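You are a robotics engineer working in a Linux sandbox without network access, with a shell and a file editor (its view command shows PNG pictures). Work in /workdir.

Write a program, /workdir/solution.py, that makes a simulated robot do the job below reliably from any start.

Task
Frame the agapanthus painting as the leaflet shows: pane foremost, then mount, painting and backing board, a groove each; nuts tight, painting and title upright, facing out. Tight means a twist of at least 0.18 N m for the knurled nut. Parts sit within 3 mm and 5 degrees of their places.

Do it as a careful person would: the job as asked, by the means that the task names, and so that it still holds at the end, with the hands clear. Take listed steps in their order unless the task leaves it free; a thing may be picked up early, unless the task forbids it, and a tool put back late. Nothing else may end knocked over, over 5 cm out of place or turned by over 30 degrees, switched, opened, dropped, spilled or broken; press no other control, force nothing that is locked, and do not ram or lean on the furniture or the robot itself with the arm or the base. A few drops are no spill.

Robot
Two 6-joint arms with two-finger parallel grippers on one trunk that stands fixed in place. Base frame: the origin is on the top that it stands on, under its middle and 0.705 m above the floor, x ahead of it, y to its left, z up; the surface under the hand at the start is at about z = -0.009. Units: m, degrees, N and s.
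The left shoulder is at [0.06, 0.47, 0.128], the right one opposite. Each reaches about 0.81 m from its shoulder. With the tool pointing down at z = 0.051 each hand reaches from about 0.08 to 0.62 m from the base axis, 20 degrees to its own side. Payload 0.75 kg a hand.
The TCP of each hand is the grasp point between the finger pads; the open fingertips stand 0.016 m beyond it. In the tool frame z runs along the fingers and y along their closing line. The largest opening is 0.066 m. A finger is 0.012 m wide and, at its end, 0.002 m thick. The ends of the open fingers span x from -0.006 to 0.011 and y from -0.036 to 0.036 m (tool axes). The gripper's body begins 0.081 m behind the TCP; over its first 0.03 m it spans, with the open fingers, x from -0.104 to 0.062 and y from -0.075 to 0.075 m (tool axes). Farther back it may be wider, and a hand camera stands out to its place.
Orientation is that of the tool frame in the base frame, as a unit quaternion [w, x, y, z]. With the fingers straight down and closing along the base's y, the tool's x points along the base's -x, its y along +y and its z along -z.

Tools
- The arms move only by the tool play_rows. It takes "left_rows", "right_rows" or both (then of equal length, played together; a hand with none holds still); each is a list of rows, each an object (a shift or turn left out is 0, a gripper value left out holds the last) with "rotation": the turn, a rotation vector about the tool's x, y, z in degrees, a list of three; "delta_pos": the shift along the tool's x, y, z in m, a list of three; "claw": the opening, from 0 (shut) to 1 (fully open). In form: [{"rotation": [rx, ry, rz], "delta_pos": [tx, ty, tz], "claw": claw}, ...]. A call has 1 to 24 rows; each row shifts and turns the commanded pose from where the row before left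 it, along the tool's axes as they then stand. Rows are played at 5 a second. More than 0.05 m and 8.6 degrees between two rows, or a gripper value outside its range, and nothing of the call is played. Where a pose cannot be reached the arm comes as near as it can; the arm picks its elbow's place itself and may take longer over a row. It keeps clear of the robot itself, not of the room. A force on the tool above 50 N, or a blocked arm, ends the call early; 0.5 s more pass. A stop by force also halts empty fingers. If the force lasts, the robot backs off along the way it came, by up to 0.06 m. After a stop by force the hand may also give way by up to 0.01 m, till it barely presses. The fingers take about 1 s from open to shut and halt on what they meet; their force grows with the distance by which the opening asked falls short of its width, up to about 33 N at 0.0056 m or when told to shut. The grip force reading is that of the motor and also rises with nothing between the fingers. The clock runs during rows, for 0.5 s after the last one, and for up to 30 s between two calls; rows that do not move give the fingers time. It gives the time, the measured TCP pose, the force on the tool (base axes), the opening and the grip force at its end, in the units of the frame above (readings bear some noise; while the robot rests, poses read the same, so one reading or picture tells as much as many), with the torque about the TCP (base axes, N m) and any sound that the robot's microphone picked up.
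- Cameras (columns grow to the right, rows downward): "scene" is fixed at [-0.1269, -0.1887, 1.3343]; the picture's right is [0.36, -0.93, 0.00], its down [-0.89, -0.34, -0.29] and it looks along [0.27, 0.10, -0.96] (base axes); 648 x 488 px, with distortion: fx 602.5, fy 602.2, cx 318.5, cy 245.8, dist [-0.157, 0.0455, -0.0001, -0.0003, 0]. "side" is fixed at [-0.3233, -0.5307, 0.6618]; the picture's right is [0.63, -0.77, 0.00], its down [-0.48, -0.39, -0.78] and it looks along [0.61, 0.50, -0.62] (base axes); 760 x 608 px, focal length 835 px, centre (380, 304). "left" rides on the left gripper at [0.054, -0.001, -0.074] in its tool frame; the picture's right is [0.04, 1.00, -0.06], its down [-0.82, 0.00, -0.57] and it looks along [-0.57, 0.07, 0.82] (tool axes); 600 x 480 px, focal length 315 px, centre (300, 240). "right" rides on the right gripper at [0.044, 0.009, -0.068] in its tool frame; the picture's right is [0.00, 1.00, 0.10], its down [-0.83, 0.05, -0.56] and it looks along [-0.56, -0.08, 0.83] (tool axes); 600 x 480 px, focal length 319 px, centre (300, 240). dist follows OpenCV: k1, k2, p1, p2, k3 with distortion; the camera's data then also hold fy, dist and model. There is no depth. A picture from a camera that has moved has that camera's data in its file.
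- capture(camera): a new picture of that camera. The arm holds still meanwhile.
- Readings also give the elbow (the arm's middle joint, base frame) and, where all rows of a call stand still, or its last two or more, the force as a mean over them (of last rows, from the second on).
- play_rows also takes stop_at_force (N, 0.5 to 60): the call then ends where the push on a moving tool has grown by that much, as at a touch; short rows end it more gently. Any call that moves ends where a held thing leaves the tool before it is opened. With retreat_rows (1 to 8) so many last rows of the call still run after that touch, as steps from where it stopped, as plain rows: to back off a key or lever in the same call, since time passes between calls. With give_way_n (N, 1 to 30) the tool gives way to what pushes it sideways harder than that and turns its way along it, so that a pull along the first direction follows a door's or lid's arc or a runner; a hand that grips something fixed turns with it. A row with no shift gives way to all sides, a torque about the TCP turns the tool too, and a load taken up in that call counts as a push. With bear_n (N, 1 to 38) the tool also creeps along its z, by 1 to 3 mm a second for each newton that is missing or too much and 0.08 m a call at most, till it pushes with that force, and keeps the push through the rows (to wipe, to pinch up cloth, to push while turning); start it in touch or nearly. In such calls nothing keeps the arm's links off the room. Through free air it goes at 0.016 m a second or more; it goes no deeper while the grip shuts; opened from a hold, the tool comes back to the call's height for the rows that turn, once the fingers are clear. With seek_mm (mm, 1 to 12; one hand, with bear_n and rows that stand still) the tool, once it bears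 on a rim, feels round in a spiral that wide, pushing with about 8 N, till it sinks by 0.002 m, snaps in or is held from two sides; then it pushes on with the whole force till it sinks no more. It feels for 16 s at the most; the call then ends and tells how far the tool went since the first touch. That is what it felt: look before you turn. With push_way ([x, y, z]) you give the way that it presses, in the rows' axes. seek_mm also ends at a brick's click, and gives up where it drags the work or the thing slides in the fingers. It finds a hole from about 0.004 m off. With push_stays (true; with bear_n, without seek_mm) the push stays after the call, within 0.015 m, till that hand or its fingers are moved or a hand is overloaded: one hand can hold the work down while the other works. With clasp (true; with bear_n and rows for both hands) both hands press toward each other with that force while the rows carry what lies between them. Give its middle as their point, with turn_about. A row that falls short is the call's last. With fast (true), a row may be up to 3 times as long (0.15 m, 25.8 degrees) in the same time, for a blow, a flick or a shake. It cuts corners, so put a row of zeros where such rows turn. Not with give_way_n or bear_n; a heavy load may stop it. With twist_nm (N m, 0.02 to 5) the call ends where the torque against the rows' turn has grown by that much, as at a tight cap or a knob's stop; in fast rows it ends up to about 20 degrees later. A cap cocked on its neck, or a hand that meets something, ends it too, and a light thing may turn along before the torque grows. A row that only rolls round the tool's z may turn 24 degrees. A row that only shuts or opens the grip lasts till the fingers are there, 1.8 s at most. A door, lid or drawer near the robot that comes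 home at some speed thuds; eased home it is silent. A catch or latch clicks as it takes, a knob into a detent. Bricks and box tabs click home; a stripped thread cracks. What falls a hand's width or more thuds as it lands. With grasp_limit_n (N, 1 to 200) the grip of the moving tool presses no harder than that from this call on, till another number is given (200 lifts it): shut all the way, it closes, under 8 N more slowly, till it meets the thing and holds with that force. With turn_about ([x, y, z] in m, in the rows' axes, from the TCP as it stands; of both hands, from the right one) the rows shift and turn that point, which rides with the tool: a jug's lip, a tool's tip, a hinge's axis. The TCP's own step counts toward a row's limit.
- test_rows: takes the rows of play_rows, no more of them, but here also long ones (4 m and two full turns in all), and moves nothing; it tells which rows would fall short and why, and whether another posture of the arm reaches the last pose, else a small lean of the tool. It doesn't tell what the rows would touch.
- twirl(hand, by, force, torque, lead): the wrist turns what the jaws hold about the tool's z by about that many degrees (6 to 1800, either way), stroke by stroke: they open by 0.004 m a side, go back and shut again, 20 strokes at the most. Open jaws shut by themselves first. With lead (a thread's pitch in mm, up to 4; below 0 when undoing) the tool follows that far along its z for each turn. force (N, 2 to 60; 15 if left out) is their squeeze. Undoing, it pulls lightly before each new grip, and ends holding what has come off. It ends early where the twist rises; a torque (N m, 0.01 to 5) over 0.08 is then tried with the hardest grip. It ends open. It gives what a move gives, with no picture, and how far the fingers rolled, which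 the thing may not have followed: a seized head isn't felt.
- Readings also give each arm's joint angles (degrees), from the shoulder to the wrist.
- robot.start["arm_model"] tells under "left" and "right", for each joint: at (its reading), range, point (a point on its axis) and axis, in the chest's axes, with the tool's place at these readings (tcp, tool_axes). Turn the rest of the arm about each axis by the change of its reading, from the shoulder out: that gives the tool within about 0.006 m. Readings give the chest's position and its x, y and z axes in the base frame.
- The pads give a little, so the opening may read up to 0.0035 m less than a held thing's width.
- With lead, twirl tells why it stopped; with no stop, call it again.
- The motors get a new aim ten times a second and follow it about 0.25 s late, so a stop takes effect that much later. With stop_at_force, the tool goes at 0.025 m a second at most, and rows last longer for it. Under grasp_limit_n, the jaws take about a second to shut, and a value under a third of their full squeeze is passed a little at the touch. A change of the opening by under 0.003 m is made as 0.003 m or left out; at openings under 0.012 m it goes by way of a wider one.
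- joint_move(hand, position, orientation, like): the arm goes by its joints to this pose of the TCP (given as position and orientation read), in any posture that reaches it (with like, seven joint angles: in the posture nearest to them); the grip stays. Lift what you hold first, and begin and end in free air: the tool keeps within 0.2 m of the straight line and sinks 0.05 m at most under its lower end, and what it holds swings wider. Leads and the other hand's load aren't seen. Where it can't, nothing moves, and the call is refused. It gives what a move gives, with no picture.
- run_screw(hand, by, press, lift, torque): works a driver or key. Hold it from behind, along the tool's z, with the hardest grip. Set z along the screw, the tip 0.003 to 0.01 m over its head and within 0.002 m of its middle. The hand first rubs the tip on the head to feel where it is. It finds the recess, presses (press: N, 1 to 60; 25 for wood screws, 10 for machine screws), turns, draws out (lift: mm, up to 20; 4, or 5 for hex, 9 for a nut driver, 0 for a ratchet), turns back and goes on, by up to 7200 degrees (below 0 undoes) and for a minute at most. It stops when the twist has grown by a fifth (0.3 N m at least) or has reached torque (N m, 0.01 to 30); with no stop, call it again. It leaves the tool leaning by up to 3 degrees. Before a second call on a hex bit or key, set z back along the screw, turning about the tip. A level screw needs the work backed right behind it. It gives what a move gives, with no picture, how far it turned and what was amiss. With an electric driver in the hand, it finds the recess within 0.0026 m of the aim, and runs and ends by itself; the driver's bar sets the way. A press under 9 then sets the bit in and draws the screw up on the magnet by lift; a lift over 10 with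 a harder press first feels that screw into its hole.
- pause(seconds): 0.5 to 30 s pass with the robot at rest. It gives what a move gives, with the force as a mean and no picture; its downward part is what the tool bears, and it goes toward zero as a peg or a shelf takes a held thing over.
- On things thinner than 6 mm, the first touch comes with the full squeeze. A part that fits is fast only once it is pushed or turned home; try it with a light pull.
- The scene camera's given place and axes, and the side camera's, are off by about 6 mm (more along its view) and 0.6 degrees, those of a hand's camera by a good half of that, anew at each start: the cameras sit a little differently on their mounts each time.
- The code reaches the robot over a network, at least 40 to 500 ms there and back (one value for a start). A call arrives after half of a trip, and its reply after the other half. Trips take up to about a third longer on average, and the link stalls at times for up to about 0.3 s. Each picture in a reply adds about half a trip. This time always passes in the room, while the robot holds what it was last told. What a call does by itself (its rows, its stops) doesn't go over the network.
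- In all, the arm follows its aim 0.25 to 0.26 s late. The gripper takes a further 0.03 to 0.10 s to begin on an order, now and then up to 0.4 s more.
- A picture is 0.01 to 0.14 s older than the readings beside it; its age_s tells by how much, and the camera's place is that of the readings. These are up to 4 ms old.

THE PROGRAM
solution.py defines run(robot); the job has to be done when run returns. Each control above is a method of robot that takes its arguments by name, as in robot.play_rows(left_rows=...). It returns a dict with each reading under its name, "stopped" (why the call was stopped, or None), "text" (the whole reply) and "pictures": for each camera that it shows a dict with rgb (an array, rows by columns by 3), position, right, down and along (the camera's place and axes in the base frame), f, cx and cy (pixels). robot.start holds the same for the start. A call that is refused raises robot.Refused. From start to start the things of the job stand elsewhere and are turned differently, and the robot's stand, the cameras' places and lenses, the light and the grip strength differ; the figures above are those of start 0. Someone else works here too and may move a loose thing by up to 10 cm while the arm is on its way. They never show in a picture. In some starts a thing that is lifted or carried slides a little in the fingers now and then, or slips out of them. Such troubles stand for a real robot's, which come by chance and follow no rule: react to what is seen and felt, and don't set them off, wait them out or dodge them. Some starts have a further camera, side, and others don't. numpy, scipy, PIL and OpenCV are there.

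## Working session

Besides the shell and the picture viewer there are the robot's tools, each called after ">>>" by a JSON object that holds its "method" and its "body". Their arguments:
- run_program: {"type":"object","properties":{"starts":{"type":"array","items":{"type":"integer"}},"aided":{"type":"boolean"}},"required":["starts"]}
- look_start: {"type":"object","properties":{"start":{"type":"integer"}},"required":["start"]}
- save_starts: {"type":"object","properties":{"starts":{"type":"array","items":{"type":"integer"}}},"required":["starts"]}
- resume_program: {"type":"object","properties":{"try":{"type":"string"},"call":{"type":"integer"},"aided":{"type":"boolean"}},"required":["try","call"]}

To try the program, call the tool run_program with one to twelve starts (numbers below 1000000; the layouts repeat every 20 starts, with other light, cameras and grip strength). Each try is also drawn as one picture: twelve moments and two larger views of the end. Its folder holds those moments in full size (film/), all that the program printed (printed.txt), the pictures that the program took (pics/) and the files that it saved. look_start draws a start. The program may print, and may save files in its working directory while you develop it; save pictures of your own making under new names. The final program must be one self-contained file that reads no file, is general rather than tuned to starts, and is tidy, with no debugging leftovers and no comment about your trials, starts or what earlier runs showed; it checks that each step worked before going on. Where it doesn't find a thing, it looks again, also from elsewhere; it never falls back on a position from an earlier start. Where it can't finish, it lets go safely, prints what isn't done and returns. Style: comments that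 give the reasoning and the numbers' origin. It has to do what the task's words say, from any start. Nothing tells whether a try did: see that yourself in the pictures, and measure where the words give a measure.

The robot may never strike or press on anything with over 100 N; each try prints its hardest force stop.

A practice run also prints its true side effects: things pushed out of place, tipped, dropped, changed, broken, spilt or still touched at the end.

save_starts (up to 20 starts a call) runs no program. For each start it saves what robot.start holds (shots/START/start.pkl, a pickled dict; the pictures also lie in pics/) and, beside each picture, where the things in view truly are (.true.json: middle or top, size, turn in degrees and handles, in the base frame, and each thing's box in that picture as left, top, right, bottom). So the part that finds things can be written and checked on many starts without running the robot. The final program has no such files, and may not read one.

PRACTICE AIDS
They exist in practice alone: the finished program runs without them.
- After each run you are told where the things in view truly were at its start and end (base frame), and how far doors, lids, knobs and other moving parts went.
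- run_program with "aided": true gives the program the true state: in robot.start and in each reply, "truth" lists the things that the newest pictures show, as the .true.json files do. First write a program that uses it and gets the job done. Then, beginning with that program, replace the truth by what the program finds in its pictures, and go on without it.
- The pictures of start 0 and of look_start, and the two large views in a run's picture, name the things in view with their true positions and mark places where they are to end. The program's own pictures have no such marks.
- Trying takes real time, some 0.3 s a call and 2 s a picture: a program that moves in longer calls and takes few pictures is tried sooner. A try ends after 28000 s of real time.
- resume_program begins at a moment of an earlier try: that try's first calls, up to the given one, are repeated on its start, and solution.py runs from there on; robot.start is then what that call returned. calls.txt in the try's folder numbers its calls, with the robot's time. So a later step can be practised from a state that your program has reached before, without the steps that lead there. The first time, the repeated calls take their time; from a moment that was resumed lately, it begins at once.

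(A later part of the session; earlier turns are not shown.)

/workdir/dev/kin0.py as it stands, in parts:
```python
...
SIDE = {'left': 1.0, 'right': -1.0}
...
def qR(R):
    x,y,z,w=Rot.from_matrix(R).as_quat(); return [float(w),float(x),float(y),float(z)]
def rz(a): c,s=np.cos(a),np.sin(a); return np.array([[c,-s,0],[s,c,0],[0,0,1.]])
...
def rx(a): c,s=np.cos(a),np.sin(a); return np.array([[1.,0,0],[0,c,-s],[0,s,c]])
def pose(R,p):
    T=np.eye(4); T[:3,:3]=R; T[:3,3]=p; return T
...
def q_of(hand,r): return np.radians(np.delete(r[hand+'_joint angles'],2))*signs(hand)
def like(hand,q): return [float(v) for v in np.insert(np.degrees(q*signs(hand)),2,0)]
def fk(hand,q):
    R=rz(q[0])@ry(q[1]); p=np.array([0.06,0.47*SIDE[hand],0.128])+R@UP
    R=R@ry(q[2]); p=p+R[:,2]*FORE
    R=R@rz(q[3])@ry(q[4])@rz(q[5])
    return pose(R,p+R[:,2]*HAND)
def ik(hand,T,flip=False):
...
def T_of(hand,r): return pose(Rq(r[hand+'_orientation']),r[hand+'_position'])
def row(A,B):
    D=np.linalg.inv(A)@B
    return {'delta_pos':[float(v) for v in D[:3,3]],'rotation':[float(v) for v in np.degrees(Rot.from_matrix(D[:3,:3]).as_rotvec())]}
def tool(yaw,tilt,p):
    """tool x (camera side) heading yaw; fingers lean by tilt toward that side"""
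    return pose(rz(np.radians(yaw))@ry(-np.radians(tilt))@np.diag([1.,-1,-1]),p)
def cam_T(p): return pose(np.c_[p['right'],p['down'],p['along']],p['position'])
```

View /workdir/v/b.png

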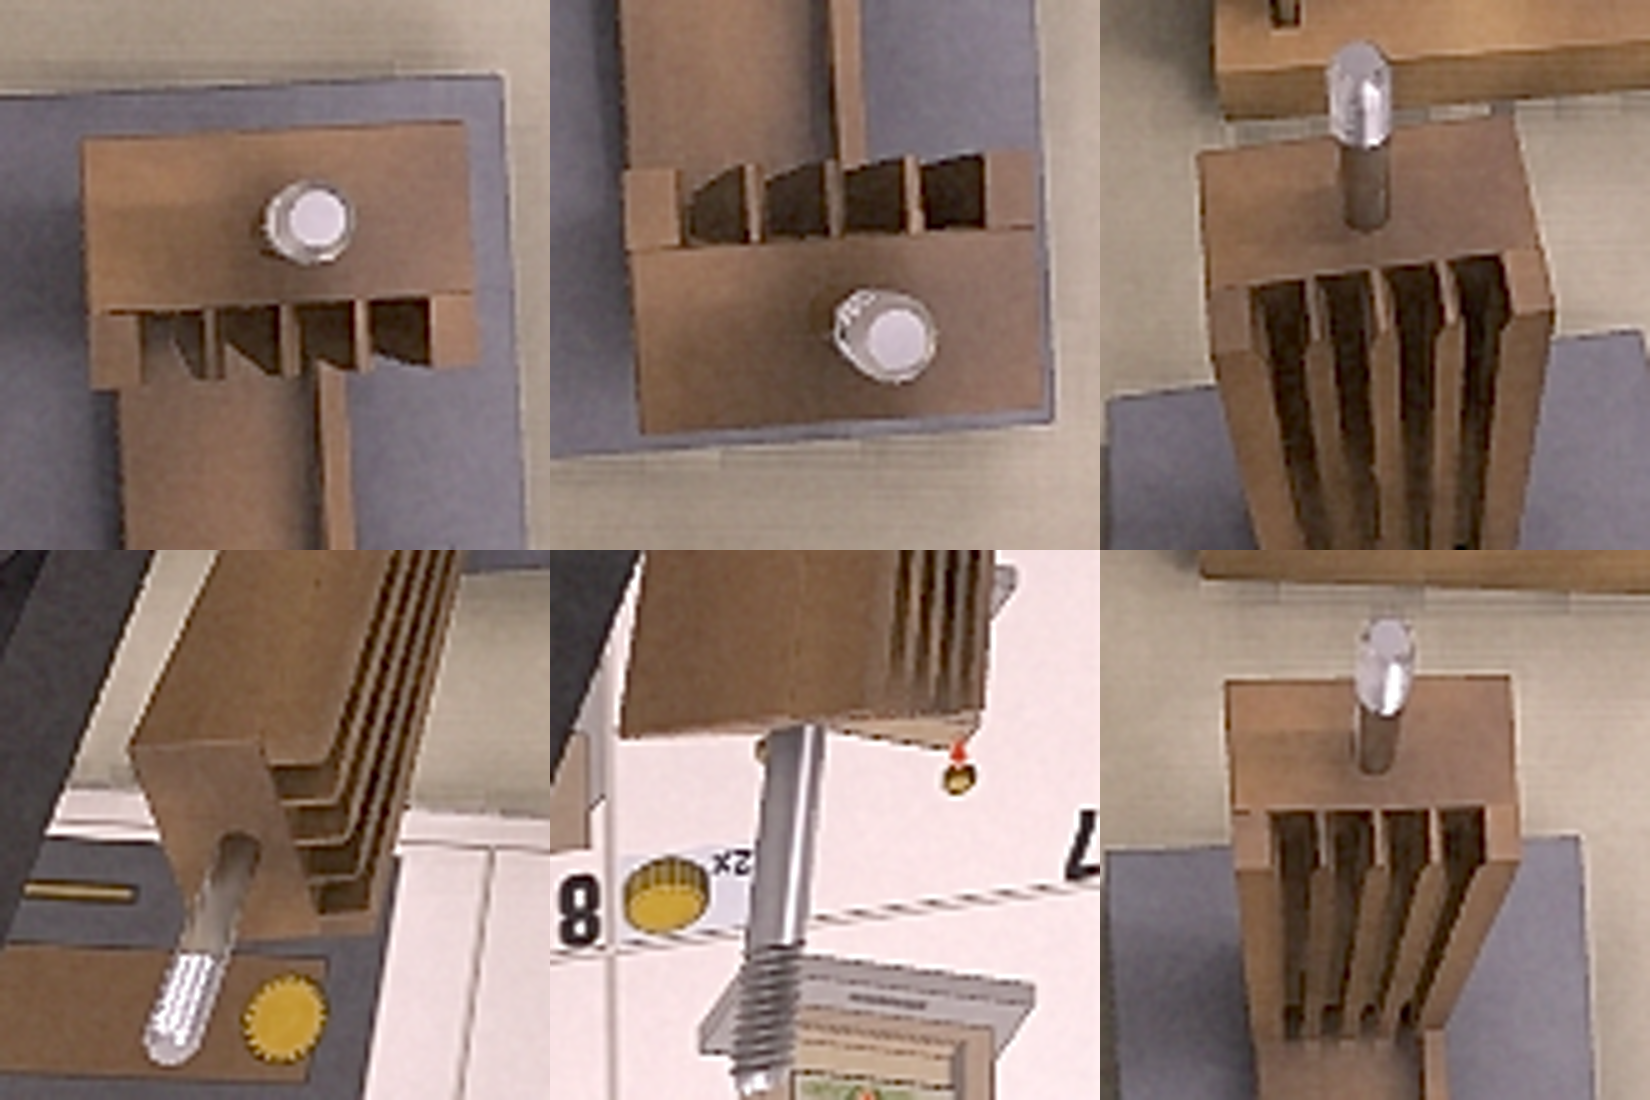

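```bash
cd /workdir/dev && cat > mv0.py <<'EOF'
LAG_UP=np.radians([-0.15,0.0,-0.05,-0.25,-0.2,-0.2]); LAG_DN=np.radians([0.15,1.95,0.75,0.25,0.25,0.2])
class Mv:
    def __init__(s,robot):
        s.robot=robot; s.r=robot.start; s.log=[]
        s.q={h:q_of(h,s.r) for h in SIDE}; s.cmd={h:T_of(h,s.r) for h in SIDE}
        s.C={h:np.linalg.inv(T_of(h,s.r))@cam_T(s.r['pictures'][h]) for h in SIDE}
        s.lag={h:np.zeros(6) for h in SIDE}
    def play(s,h,qs,claw=None,**kw):
        rows=[]
        for q in qs:
            d=q-s.q[h]; s.lag[h]=np.where(d>1e-5,LAG_UP,np.where(d<-1e-5,LAG_DN,s.lag[h])); s.q[h]=q
            T=fk(h,q-s.lag[h]); rows.append(row(s.cmd[h],T)); s.cmd[h]=T
        if claw is not None: rows[0]['claw']=claw
        for i in range(0,len(rows),24):
            s.r=s.robot.play_rows(**{h+'_rows':rows[i:i+24]},**kw)
            if s.r['stopped']:
                print('STOP',s.r['stopped']); s.cmd[h]=T_of(h,s.r); s.q[h]=q_of(h,s.r); return False
        return True
    def joint(s,h,T,claw=None):
        q=ik(h,T)
        if q is None: print('no ik'); return False
        q0=s.q[h]; n=1
        while True:
            Ts=[fk(h,q0+(q-q0)*i/n) for i in range(n+1)]
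            rr=[row(a,b) for a,b in zip(Ts,Ts[1:])]
            if max(np.linalg.norm(r['delta_pos']) for r in rr)<0.028 and max(np.linalg.norm(r['rotation']) for r in rr)<5.3: break
            n+=1
        return s.play(h,[q0+(q-q0)*i/n for i in range(1,n+1)],claw)
    def line(s,h,T,step=0.01,**kw):
        A=fk(h,s.q[h]); w=Rot.from_matrix(T[:3,:3]@A[:3,:3].T).as_rotvec(); d=T[:3,3]-A[:3,3]
        n=int(max(np.linalg.norm(d)/step,np.linalg.norm(w)/(step*5)))+1
        return s.play(h,[ik(h,pose(Rot.from_rotvec(w*i/n).as_matrix()@A[:3,:3],A[:3,3]+d*i/n)) for i in range(1,n+1)],**kw)
    def claw(s,h,c,**kw):
        s.r=s.robot.play_rows(**{h+'_rows':[{'claw':c},{},{}]},**kw)
    def show(s,h,name=''):
        r=s.r; print(name,h,r['clock'],'dq',np.degrees(q_of(h,r)-s.q[h]),'dp',(r[h+'_position']-fk(h,s.q[h])[:3,3])*1e3,'F',r[h+'_ft_force'],r[h+'_moment'],r[h+'_gripper_width'],r[h+'_grip_force'],[ (k,v) for k,v in r.items() if 'sound' in k or 'heard' in k])
    def snap(s,cam,name=''):
        c=s.robot.capture(camera=cam)
        s.log.append((name,cam,{k:v for k,v in s.r.items() if k!='pictures'},c['pictures'][cam]))
        return c
    def save(s): pickle.dump(s.log,open('log.pkl','wb'))
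EOF
cat > exp3.py <<'EOF'
def run(robot):
    np.set_printoptions(precision=1,suppress=True,linewidth=200)
    m=Mv(robot)
    def tr(): print('   ',[(t['centre'],t['yaw'],t['tilt']) for t in m.r['truth'] if t['name']=='standing frame'])
    m.joint('left',tool(180,0,[0.25,0.12,0.25])); m.show('left')
    T=tool(-90,-55,[0,0,0]); T=pose(rz(0.3)@T[:3,:3],[0.32,-0.13,0.33])
    m.joint('right',T); m.show('right')
    m.snap('right','g1')
    m.joint('left',tool(-90+17,0,[0.25,0.12,0.25])); m.snap('right','g2')
    m.claw('left',0); m.snap('right','g3'); m.snap('left','closed'); m.snap('side'); m.snap('scene')
    m.claw('left',0.5); m.snap('left','half'); m.claw('left',1)
    m.joint('left',tool(180+17,0,[0.25,0.12,0.25])); m.snap('right','g4')
    m.joint('right',tool(180,0,[0.3,-0.4,0.28]))
    m.joint('left',tool(-89,10,[0.338,0.082,0.2])); m.show('left')
    m.line('left',tool(-89,10,[0.338,0.082,0.115])); m.show('left'); m.snap('left','pre')
    m.claw('left',0); m.show('left','grip'); m.snap('scene'); tr()
    m.line('left',tool(-89,10,[0.368,0.082,0.115]),0.004); m.show('left','drag'); tr()
    m.line('left',tool(-89,10,[0.398,0.082,0.115]),0.004); m.show('left','drag'); tr()
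    m.line('left',tool(-109,10,[0.398,0.072,0.115]),0.004); m.show('left','turn'); tr()
    m.line('left',tool(-139,10,[0.398,0.032,0.115]),0.004); m.show('left','turn'); tr()
    m.line('left',tool(-139,10,[0.398,0.032,0.125]),0.004); m.show('left','lift'); tr()
    m.line('left',tool(-139,10,[0.398,0.032,0.145]),0.004); m.show('left','lift'); tr(); m.snap('side')
    m.line('left',tool(-139,10,[0.398,0.032,0.115]),0.004); m.show('left','down'); tr()
    m.line('left',tool(-139,10,[0.398,0.0,0.115]),0.004); m.show('left','drag'); tr()
    m.claw('left',1); m.line('left',tool(-139,10,[0.398,0.03,0.2])); m.show('left'); m.snap('scene'); tr()
    m.save()
EOF
cat kin0.py mv0.py exp3.py > ../solution.py; cat > mont.py <<'EOF'
import pickle,cv2,numpy as np,sys
def mont(ims,out,cols=3,size=(600,480)):
    ims=[cv2.resize(i,size,interpolation=cv2.INTER_AREA) for i in ims]
    while len(ims)%cols: ims.append(ims[0]*0)
    cv2.imwrite(out,np.vstack([np.hstack(ims[i:i+cols]) for i in range(0,len(ims),cols)]))
if __name__=='__main__':
    L=pickle.load(open(f'/workdir/runs/{sys.argv[1]}/log.pkl','rb'))
    idx=eval(sys.argv[2]) if len(sys.argv)>2 else range(len(L))
    ims=[]
    for i in idx:
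        n,h,r,p=L[i][:4]
        im=p['rgb'][:,:,::-1].copy(); cv2.putText(im,f'{i} {h} {n}',(5,20),0,0.7,(0,0,255),2); ims.append(im)
    mont(ims,'/workdir/v/m.png',*( [int(sys.argv[3]),(1800//int(sys.argv[3]),1440//int(sys.argv[3]))] if len(sys.argv)>3 else []))
EOF
```

```text
(no output)
```

>>> {"method": "run_program", "body": {"starts": [0], "aided": true}}

```text
start 0: the program crashed; ended at 61 s after 34 calls; force stops 0; side effects: none; picture: runs/005_start0/film.png
truly, at the start (base frame, m): standing frame middle [0.329, 0.005, 0.072], turned -89.0 degrees; acrylic pane middle [0.265, 0.241, 0.049], turned -91.0 degrees; blue window mount middle [0.259, -0.235, 0.049], turned -91.0 degrees; agapanthus painting middle [0.354, 0.239, 0.049], turned -91.0 degrees; backing board middle [0.339, -0.237, 0.049], turned -91.0 degrees; top rail middle [0.196, 0.031, 0.0], turned -83.0 degrees; title plate middle [0.194, -0.234, 0.007], turned -91.0 degrees; knurled nut middle [0.083, 0.004, 0.0], turned 54.0 degrees; knurled nut middle [0.103, -0.188, 0.0], turned -159.0 degrees; framing leaflet middle [0.552, -0.088, 0.122], turned -100.0 degrees
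truly, at the end (base frame, m): standing frame middle [0.384, -0.002, 0.072], turned -126.0 degrees; acrylic pane middle [0.265, 0.241, 0.049], turned -91.0 degrees; blue window mount middle [0.259, -0.235, 0.049], turned -91.0 degrees; agapanthus painting middle [0.354, 0.239, 0.049], turned -91.0 degrees; backing board middle [0.339, -0.237, 0.049], turned -91.0 degrees; top rail middle [0.196, 0.031, 0.0], turned -83.0 degrees; title plate middle [0.194, -0.234, 0.007], turned -91.0 degrees; knurled nut middle [0.083, 0.004, 0.0], turned 54.0 degrees; knurled nut middle [0.103, -0.188, 0.0], turned -159.0 degrees; framing leaflet middle [0.553, -0.089, 0.122], turned -100.0 degrees
1.2  7.1] F [-0.7, -0.3, 4.3] [0.18, 0.12, -0.05] 0.0338 32.6 []
    [([0.332, 0.007, 0.072], -90.0, 0)]
drag left 39.0 dq [-0.4 -1.3  0.4 -1.2  0.9  1.7] dp [-9.4 -1.6  8.5] F [-17.9, 16.3, 2.2] [-0.14, 0.48, -0.56] 0.0342 32.8 []
    [([0.348, 0.008, 0.075], -95.0, 4)]
drag left 41.1 dq [-1.  -1.5  0.6 -1.7  1.   1.9] dp [-14.5  -4.9   9.6] F [-20.8, 15.5, 1.6] [-0.21, 0.8, -0.68] 0.0358 32.7 []
    [([0.365, 0.007, 0.078], -99.0, 9)]
turn left 45.3 dq [ 0.6 -1.2  1.1 -0.2 -0.3 -0.3] dp [1.  5.3 5.5] F [-12.1, 15.5, -4.7] [0.02, -0.42, 0.2] 0.0338 32.8 []
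    [([0.372, 0.012, 0.073], -110.0, 1)]
turn left 51.8 dq [ 2.6 -1.4  0.7  1.2 -0.5 -0.9] dp [22.7 19.3  8.6] F [-7.1, 24.0, -3.5] [-0.29, -0.51, 0.43] 0.0349 32.8 []
    [([0.383, -0.002, 0.074], -122.0, 1)]
lift left 53.0 dq [ 2.  -0.9  0.5  1.1 -0.6 -1. ] dp [18.9 14.9  5.4] F [-6.0, 20.3, -8.1] [-0.08, -0.48, 0.42] 0.0347 32.8 []
    [([0.381, -0.004, 0.078], -123.0, 3)]
lift left 54.6 dq [ 0.9 -0.6  1.2  0.3 -1.1 -1.5] dp [ 8.7  6.3 -1.1] F [-11.0, 16.9, -13.9] [-0.33, -0.59, 0.58] 0.0339 32.5 []
    [([0.373, -0.008, 0.085], -124.0, 8)]
down left 56.8 dq [ 2.  -1.3  0.5  1.7 -0.4  0.2] dp [19.9 16.5  8.9] F [20.2, -5.8, 4.0] [0.16, 0.2, 0.09] 0.0331 33.0 []
    [([0.381, -0.001, 0.074], -124.0, 1)]
STOP stopped in row 6 (left hand): the held thing left the tool; the commanded pose is now the measured one
drag left 58.9 dq [0. 0. 0. 0. 0. 0.] dp [-0.4 -0.2  0.5] F [2.3, -2.5, 0.4] [-0.03, 0.04, -0.01] 0.0 24.6 []
    [([0.384, -0.002, 0.072], -126.0, 0)]
Traceback (most recent call last):
  File "solution.py", line 106, in run
    m.claw('left',1); m.line('left',tool(-139,10,[0.398,0.03,0.2])); m.show('left'); m.snap('scene'); tr()
                      ~~~~~~^^^^^^^^^^^^^^^^^^^^^^^^^^^^^^^^^^^^^^^
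  File "solution.py", line 72, in line
    return s.play(h,[ik(h,pose(Rot.from_rotvec(w*i/n).as_matrix()@A[:3,:3],A[:3,3]+d*i/n)) for i in range(1,n+1)],**kw)
           ~~~~~~^^^^^^^^^^^^^^^^^^^^^^^^^^^^^^^^^^^^^^^^^^^^^^^^^^^^^^^^^^^^^^^^^^^^^^^^^^^^^^^^^^^^^^^^^^^^^^^^^^^^^^
  File "solution.py", line 51, in play
    d=q-s.q[h]; s.lag[h]=np.where(d>1e-5,LAG_UP,np.where(d<-1e-5,LAG_DN,s.lag[h])); s.q[h]=q
      ~^~~~~~~
TypeError: unsupported operand type(s) for -: 'NoneType' and 'float'
```

```bash
cd /workdir && cat runs/005_start0/printed.txt | head -12; python3 dev/mont.py 005_start0 "[0,1,2,3,4,6,7,8,10]"
```

```text
 left 2.0 dq [-0.2 -1.2 -0.6 -0.  -0.1 -0.2] dp [-1.5  0.1 10.9] F [5.2, -10.7, 5.0] [0.13, 0.14, 0.03] 0.066 0.1 []
 right 8.1 dq [ 0.  -0.2 -0.2 -0.7  0.2  0.2] dp [ 0.  -1.3  0.7] F [-8.4, -5.9, -6.1] [-0.16, 0.08, 0.19] 0.066 0.1 []
 left 32.5 dq [ 0.1 -1.  -0.  -0.2 -0.2 -0.1] dp [-0.8  0.4  8.5] F [-7.0, 8.7, -3.9] [0.23, 0.09, 0.01] 0.066 0.0 []
 left 34.9 dq [ 0.3 -1.3  0.3 -0.4 -0.5 -0.1] dp [1.4 0.8 9.4] F [0.2, -1.3, 4.2] [0.26, 0.07, -0.05] 0.066 0.1 []
grip left 36.7 dq [-0.  -1.2  0.5 -0.9 -0.4  0.5] dp [-3.  -1.2  7.1] F [-0.7, -0.3, 4.3] [0.18, 0.12, -0.05] 0.0338 32.6 []
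    [([0.332, 0.007, 0.072], -90.0, 0)]
drag left 39.0 dq [-0.4 -1.3  0.4 -1.2  0.9  1.7] dp [-9.4 -1.6  8.5] F [-17.9, 16.3, 2.2] [-0.14, 0.48, -0.56] 0.0342 32.8 []
    [([0.348, 0.008, 0.075], -95.0, 4)]
drag left 41.1 dq [-1.  -1.5  0.6 -1.7  1.   1.9] dp [-14.5  -4.9   9.6] F [-20.8, 15.5, 1.6] [-0.21, 0.8, -0.68] 0.0358 32.7 []
    [([0.365, 0.007, 0.078], -99.0, 9)]
turn left 45.3 dq [ 0.6 -1.2  1.1 -0.2 -0.3 -0.3] dp [1.  5.3 5.5] F [-12.1, 15.5, -4.7] [0.02, -0.42, 0.2] 0.0338 32.8 []
    [([0.372, 0.012, 0.073], -110.0, 1)]Traceback (most recent call last):
  File "/workdir/dev/mont.py", line 7, in <module>
    L=pickle.load(open(f'/workdir/runs/{sys.argv[1]}/log.pkl','rb'))
                  ~~~~^^^^^^^^^^^^^^^^^^^^^^^^^^^^^^^^^^^^^^^^^^^^^
FileNotFoundError: [Errno 2] No such file or directory: '/workdir/runs/005_start0/log.pkl'
```

View /workdir/v/m.png

```text
The path /workdir/v/m.png does not exist. Please provide a valid path.
```

```bash
cd /workdir && ls runs/005_start0/pics | grep png | tr '\n' ' '; cat > dev/pm.py <<'EOF'
import sys,glob,cv2,os
sys.path.insert(0,'/workdir/dev')
from mont import mont
fs=sorted(glob.glob(f'/workdir/runs/{sys.argv[1]}*/pics/*.png'))
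fs=[f for f in fs if not os.path.basename(f).startswith('000')]
idx=eval(sys.argv[2]) if len(sys.argv)>2 else range(len(fs))
ims=[]
for i in idx:
    im=cv2.imread(fs[i]); cv2.putText(im,os.path.basename(fs[i]),(5,20),0,0.7,(0,0,255),2); ims.append(im)
c=int(sys.argv[3]) if len(sys.argv)>3 else 3
mont(ims,'/workdir/v/m.png',c,(1800//max(c,3),1440//max(c,3)))
EOF
python3 dev/pm.py 005 "[0,1,2,3,4,6,7,8,10]"
```

```text
000_left.png 000_right.png 000_scene.png 000_side.png 005_right.png 008_right.png 010_right.png 011_left.png 012_side.png 013_scene.png 015_left.png 019_right.png 026_left.png 028_scene.png 038_side.png 
```

View /workdir/v/m.png

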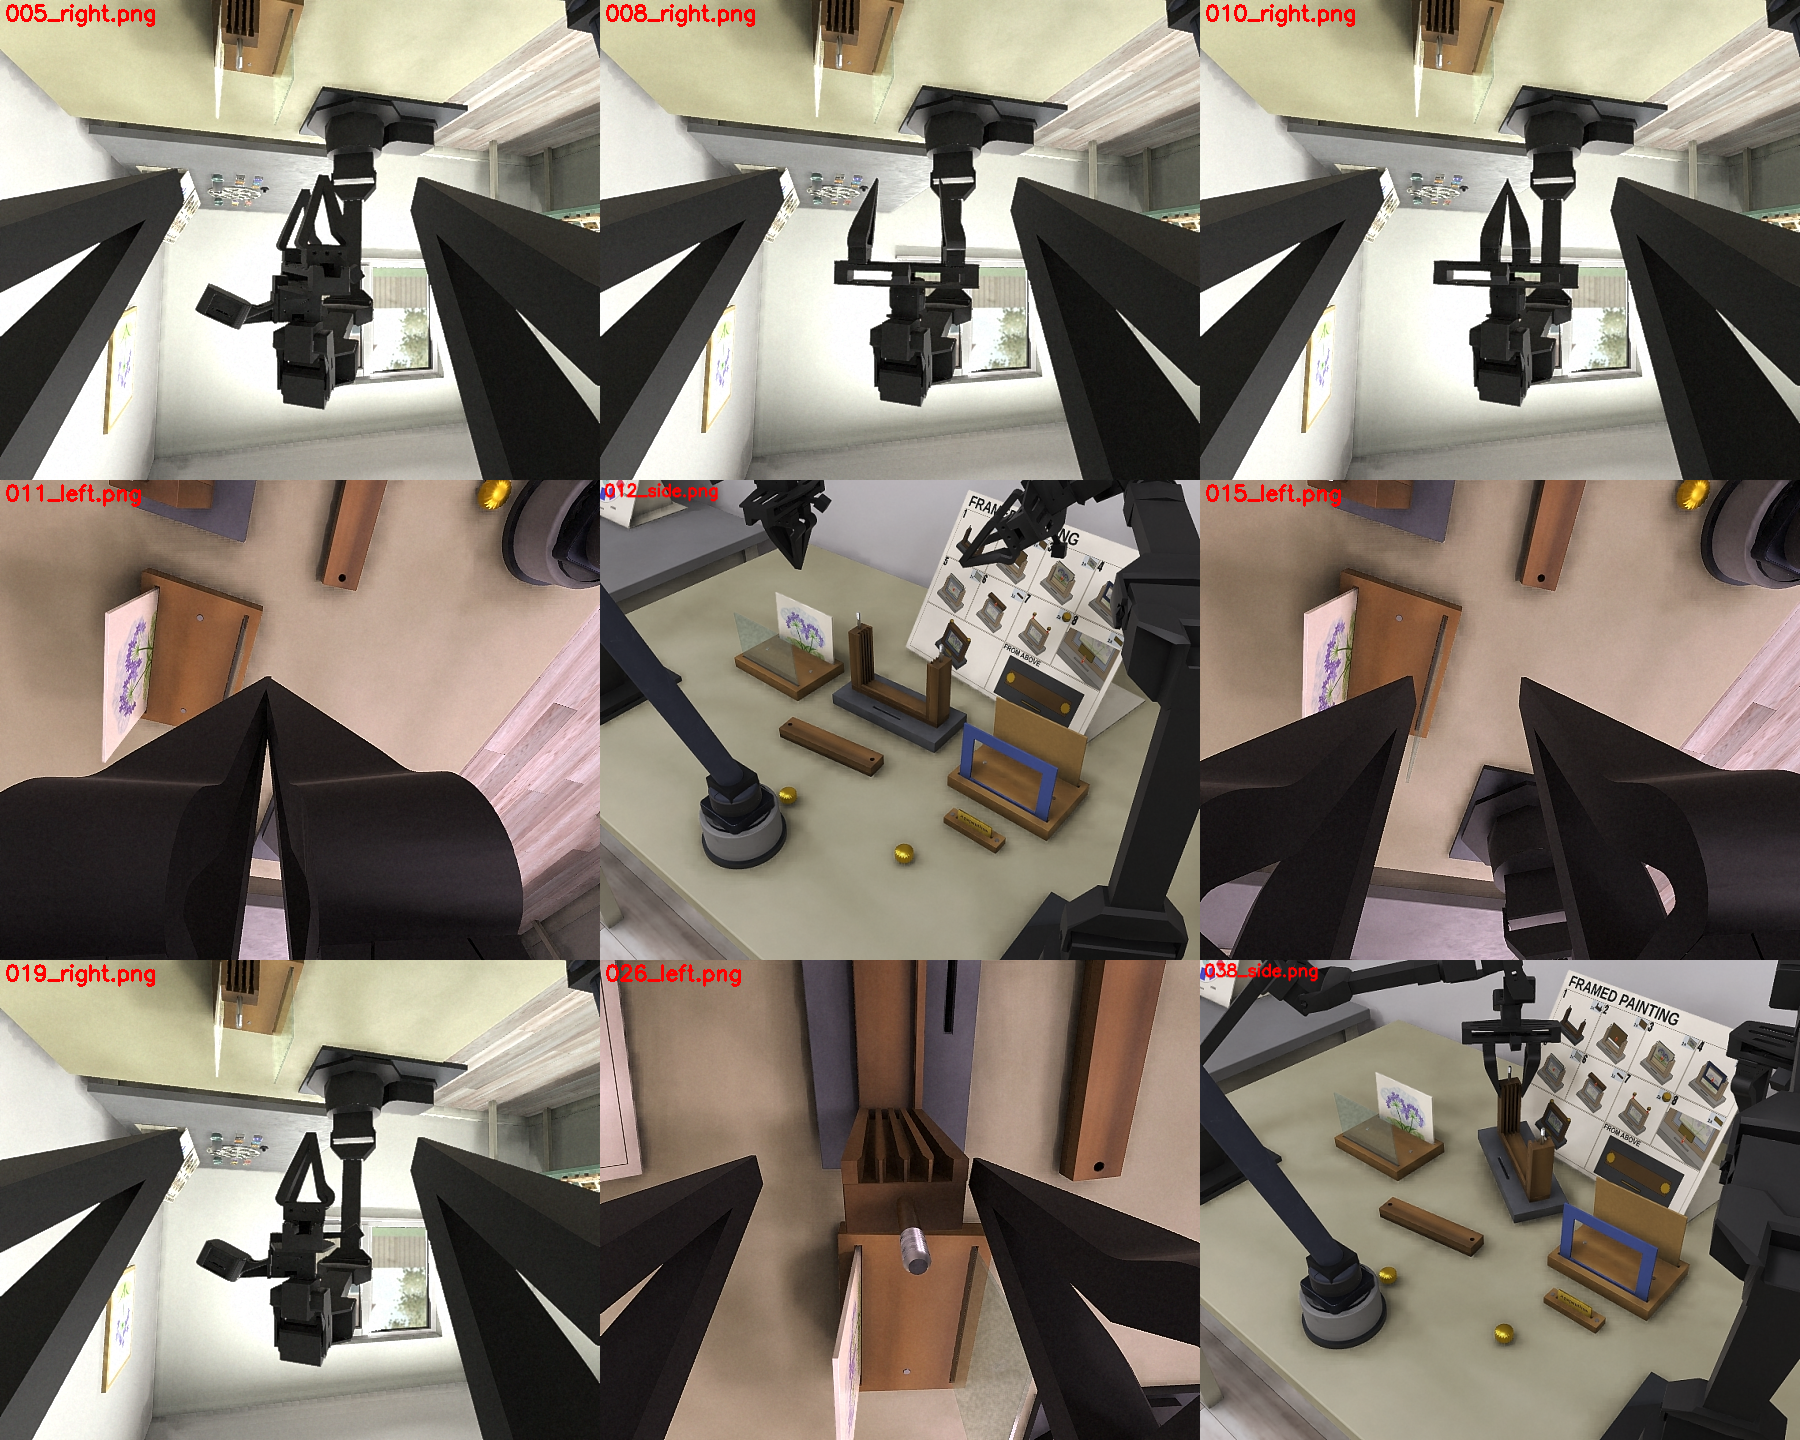

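```bash
cd /workdir
cd dev && cat > exp4.py <<'EOF'
SPH=np.array([(0,s*0.035,0.01,0.006) for s in(1,-1)]+[(x,s*0.045,-0.04,0.016) for s in(1,-1) for x in (-.015,.012)]+[(0,y,-0.085,0.028) for y in(-.055,-.028,0,.028,.055)]+[(.05,0,-.075,.02),(0,0,-.12,.04),(0,0,-.16,.04),(0,0,-.2,.04),(-.083,0,-.108,.034)])
def run(robot):
    np.set_printoptions(precision=1,suppress=True,linewidth=200)
    m=Mv(robot); tr=robot.start['truth']; rng=np.random.default_rng(1)
    boxes=[(np.array(t['centre']),rz(np.radians(t['yaw'])),np.array(t['size'])/2) for t in tr]+[(np.array([-0.03,0,0.3]),np.eye(3),np.array([0.08,0.05,0.4]))]
    def clear(h,q):
        T=fk(h,q); c=SPH[:,:3]@T[:3,:3].T+T[:3,3]
        return min([(np.linalg.norm(np.maximum(np.abs((c-b)@R)-e,0),axis=1)-SPH[:,3]).min() for b,R,e in boxes]+[(c[:,2]-SPH[:,3]).min()])
    F=[t for t in tr if t['name']=='standing frame'][0]
    try:
      for h in SIDE:
        T=tool(180,0,[0.28,0.45*SIDE[h],0.28]); m.joint(h,T); q=ik(h,T)
        m.r=robot.joint_move(hand=h,position=[float(v) for v in T[:3,3]],orientation=qR(T[:3,:3]),like=like(h,q)); m.cmd[h]=T; m.q[h]=q
      m.snap('scene')
      for h in SIDE:
        n=0; home=m.q[h].copy()
        while n<18:
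            tg=np.array(F['centre'])+[rng.uniform(-.06,.03),SIDE[h]*rng.uniform(0,0.25 if n%2 else 0.05),-0.02]
            T=tool(rng.uniform(-180,180),rng.uniform(-35,45),[0,0,0]); T[:3,:3]=T[:3,:3]@rx(rng.uniform(-.3,.3)); c=T@m.C[h]
            T[:3,3]=tg-rng.uniform(0.17,0.3)*c[:3,2]-c[:3,3]
            q=ik(h,T)
            if q is None: continue
            d=np.degrees(q)
            if not(-60<d[1]<60 and 25<d[2]<150 and abs(d[3])<100 and 20<d[4]<120 and abs(d[5])<168): continue
            if min(clear(h,a+(q-a)*t) for t in np.linspace(0,1,25) for a in (m.q[h],home))<0.03: continue
            m.joint(h,T); m.r=robot.pause(seconds=0.7); m.show(h); m.snap(h,str(n)); n+=1
            if n in (3,9):
                for sg in (1,-1):
                    m.play(h,[q+sg*np.radians(1.0),q+sg*np.radians(2.0),q+sg*np.radians(1.0),q,q,q,q]); m.r=robot.pause(seconds=0.7); m.show(h,'back'); m.snap(h,f'{n}b{sg}')
        m.joint(h,fk(h,home))
    finally:
        m.log.append(('truth',None,tr,None)); m.save()
EOF
cat kin0.py mv0.py exp4.py > ../solution.py
```

```text
(no output)
```

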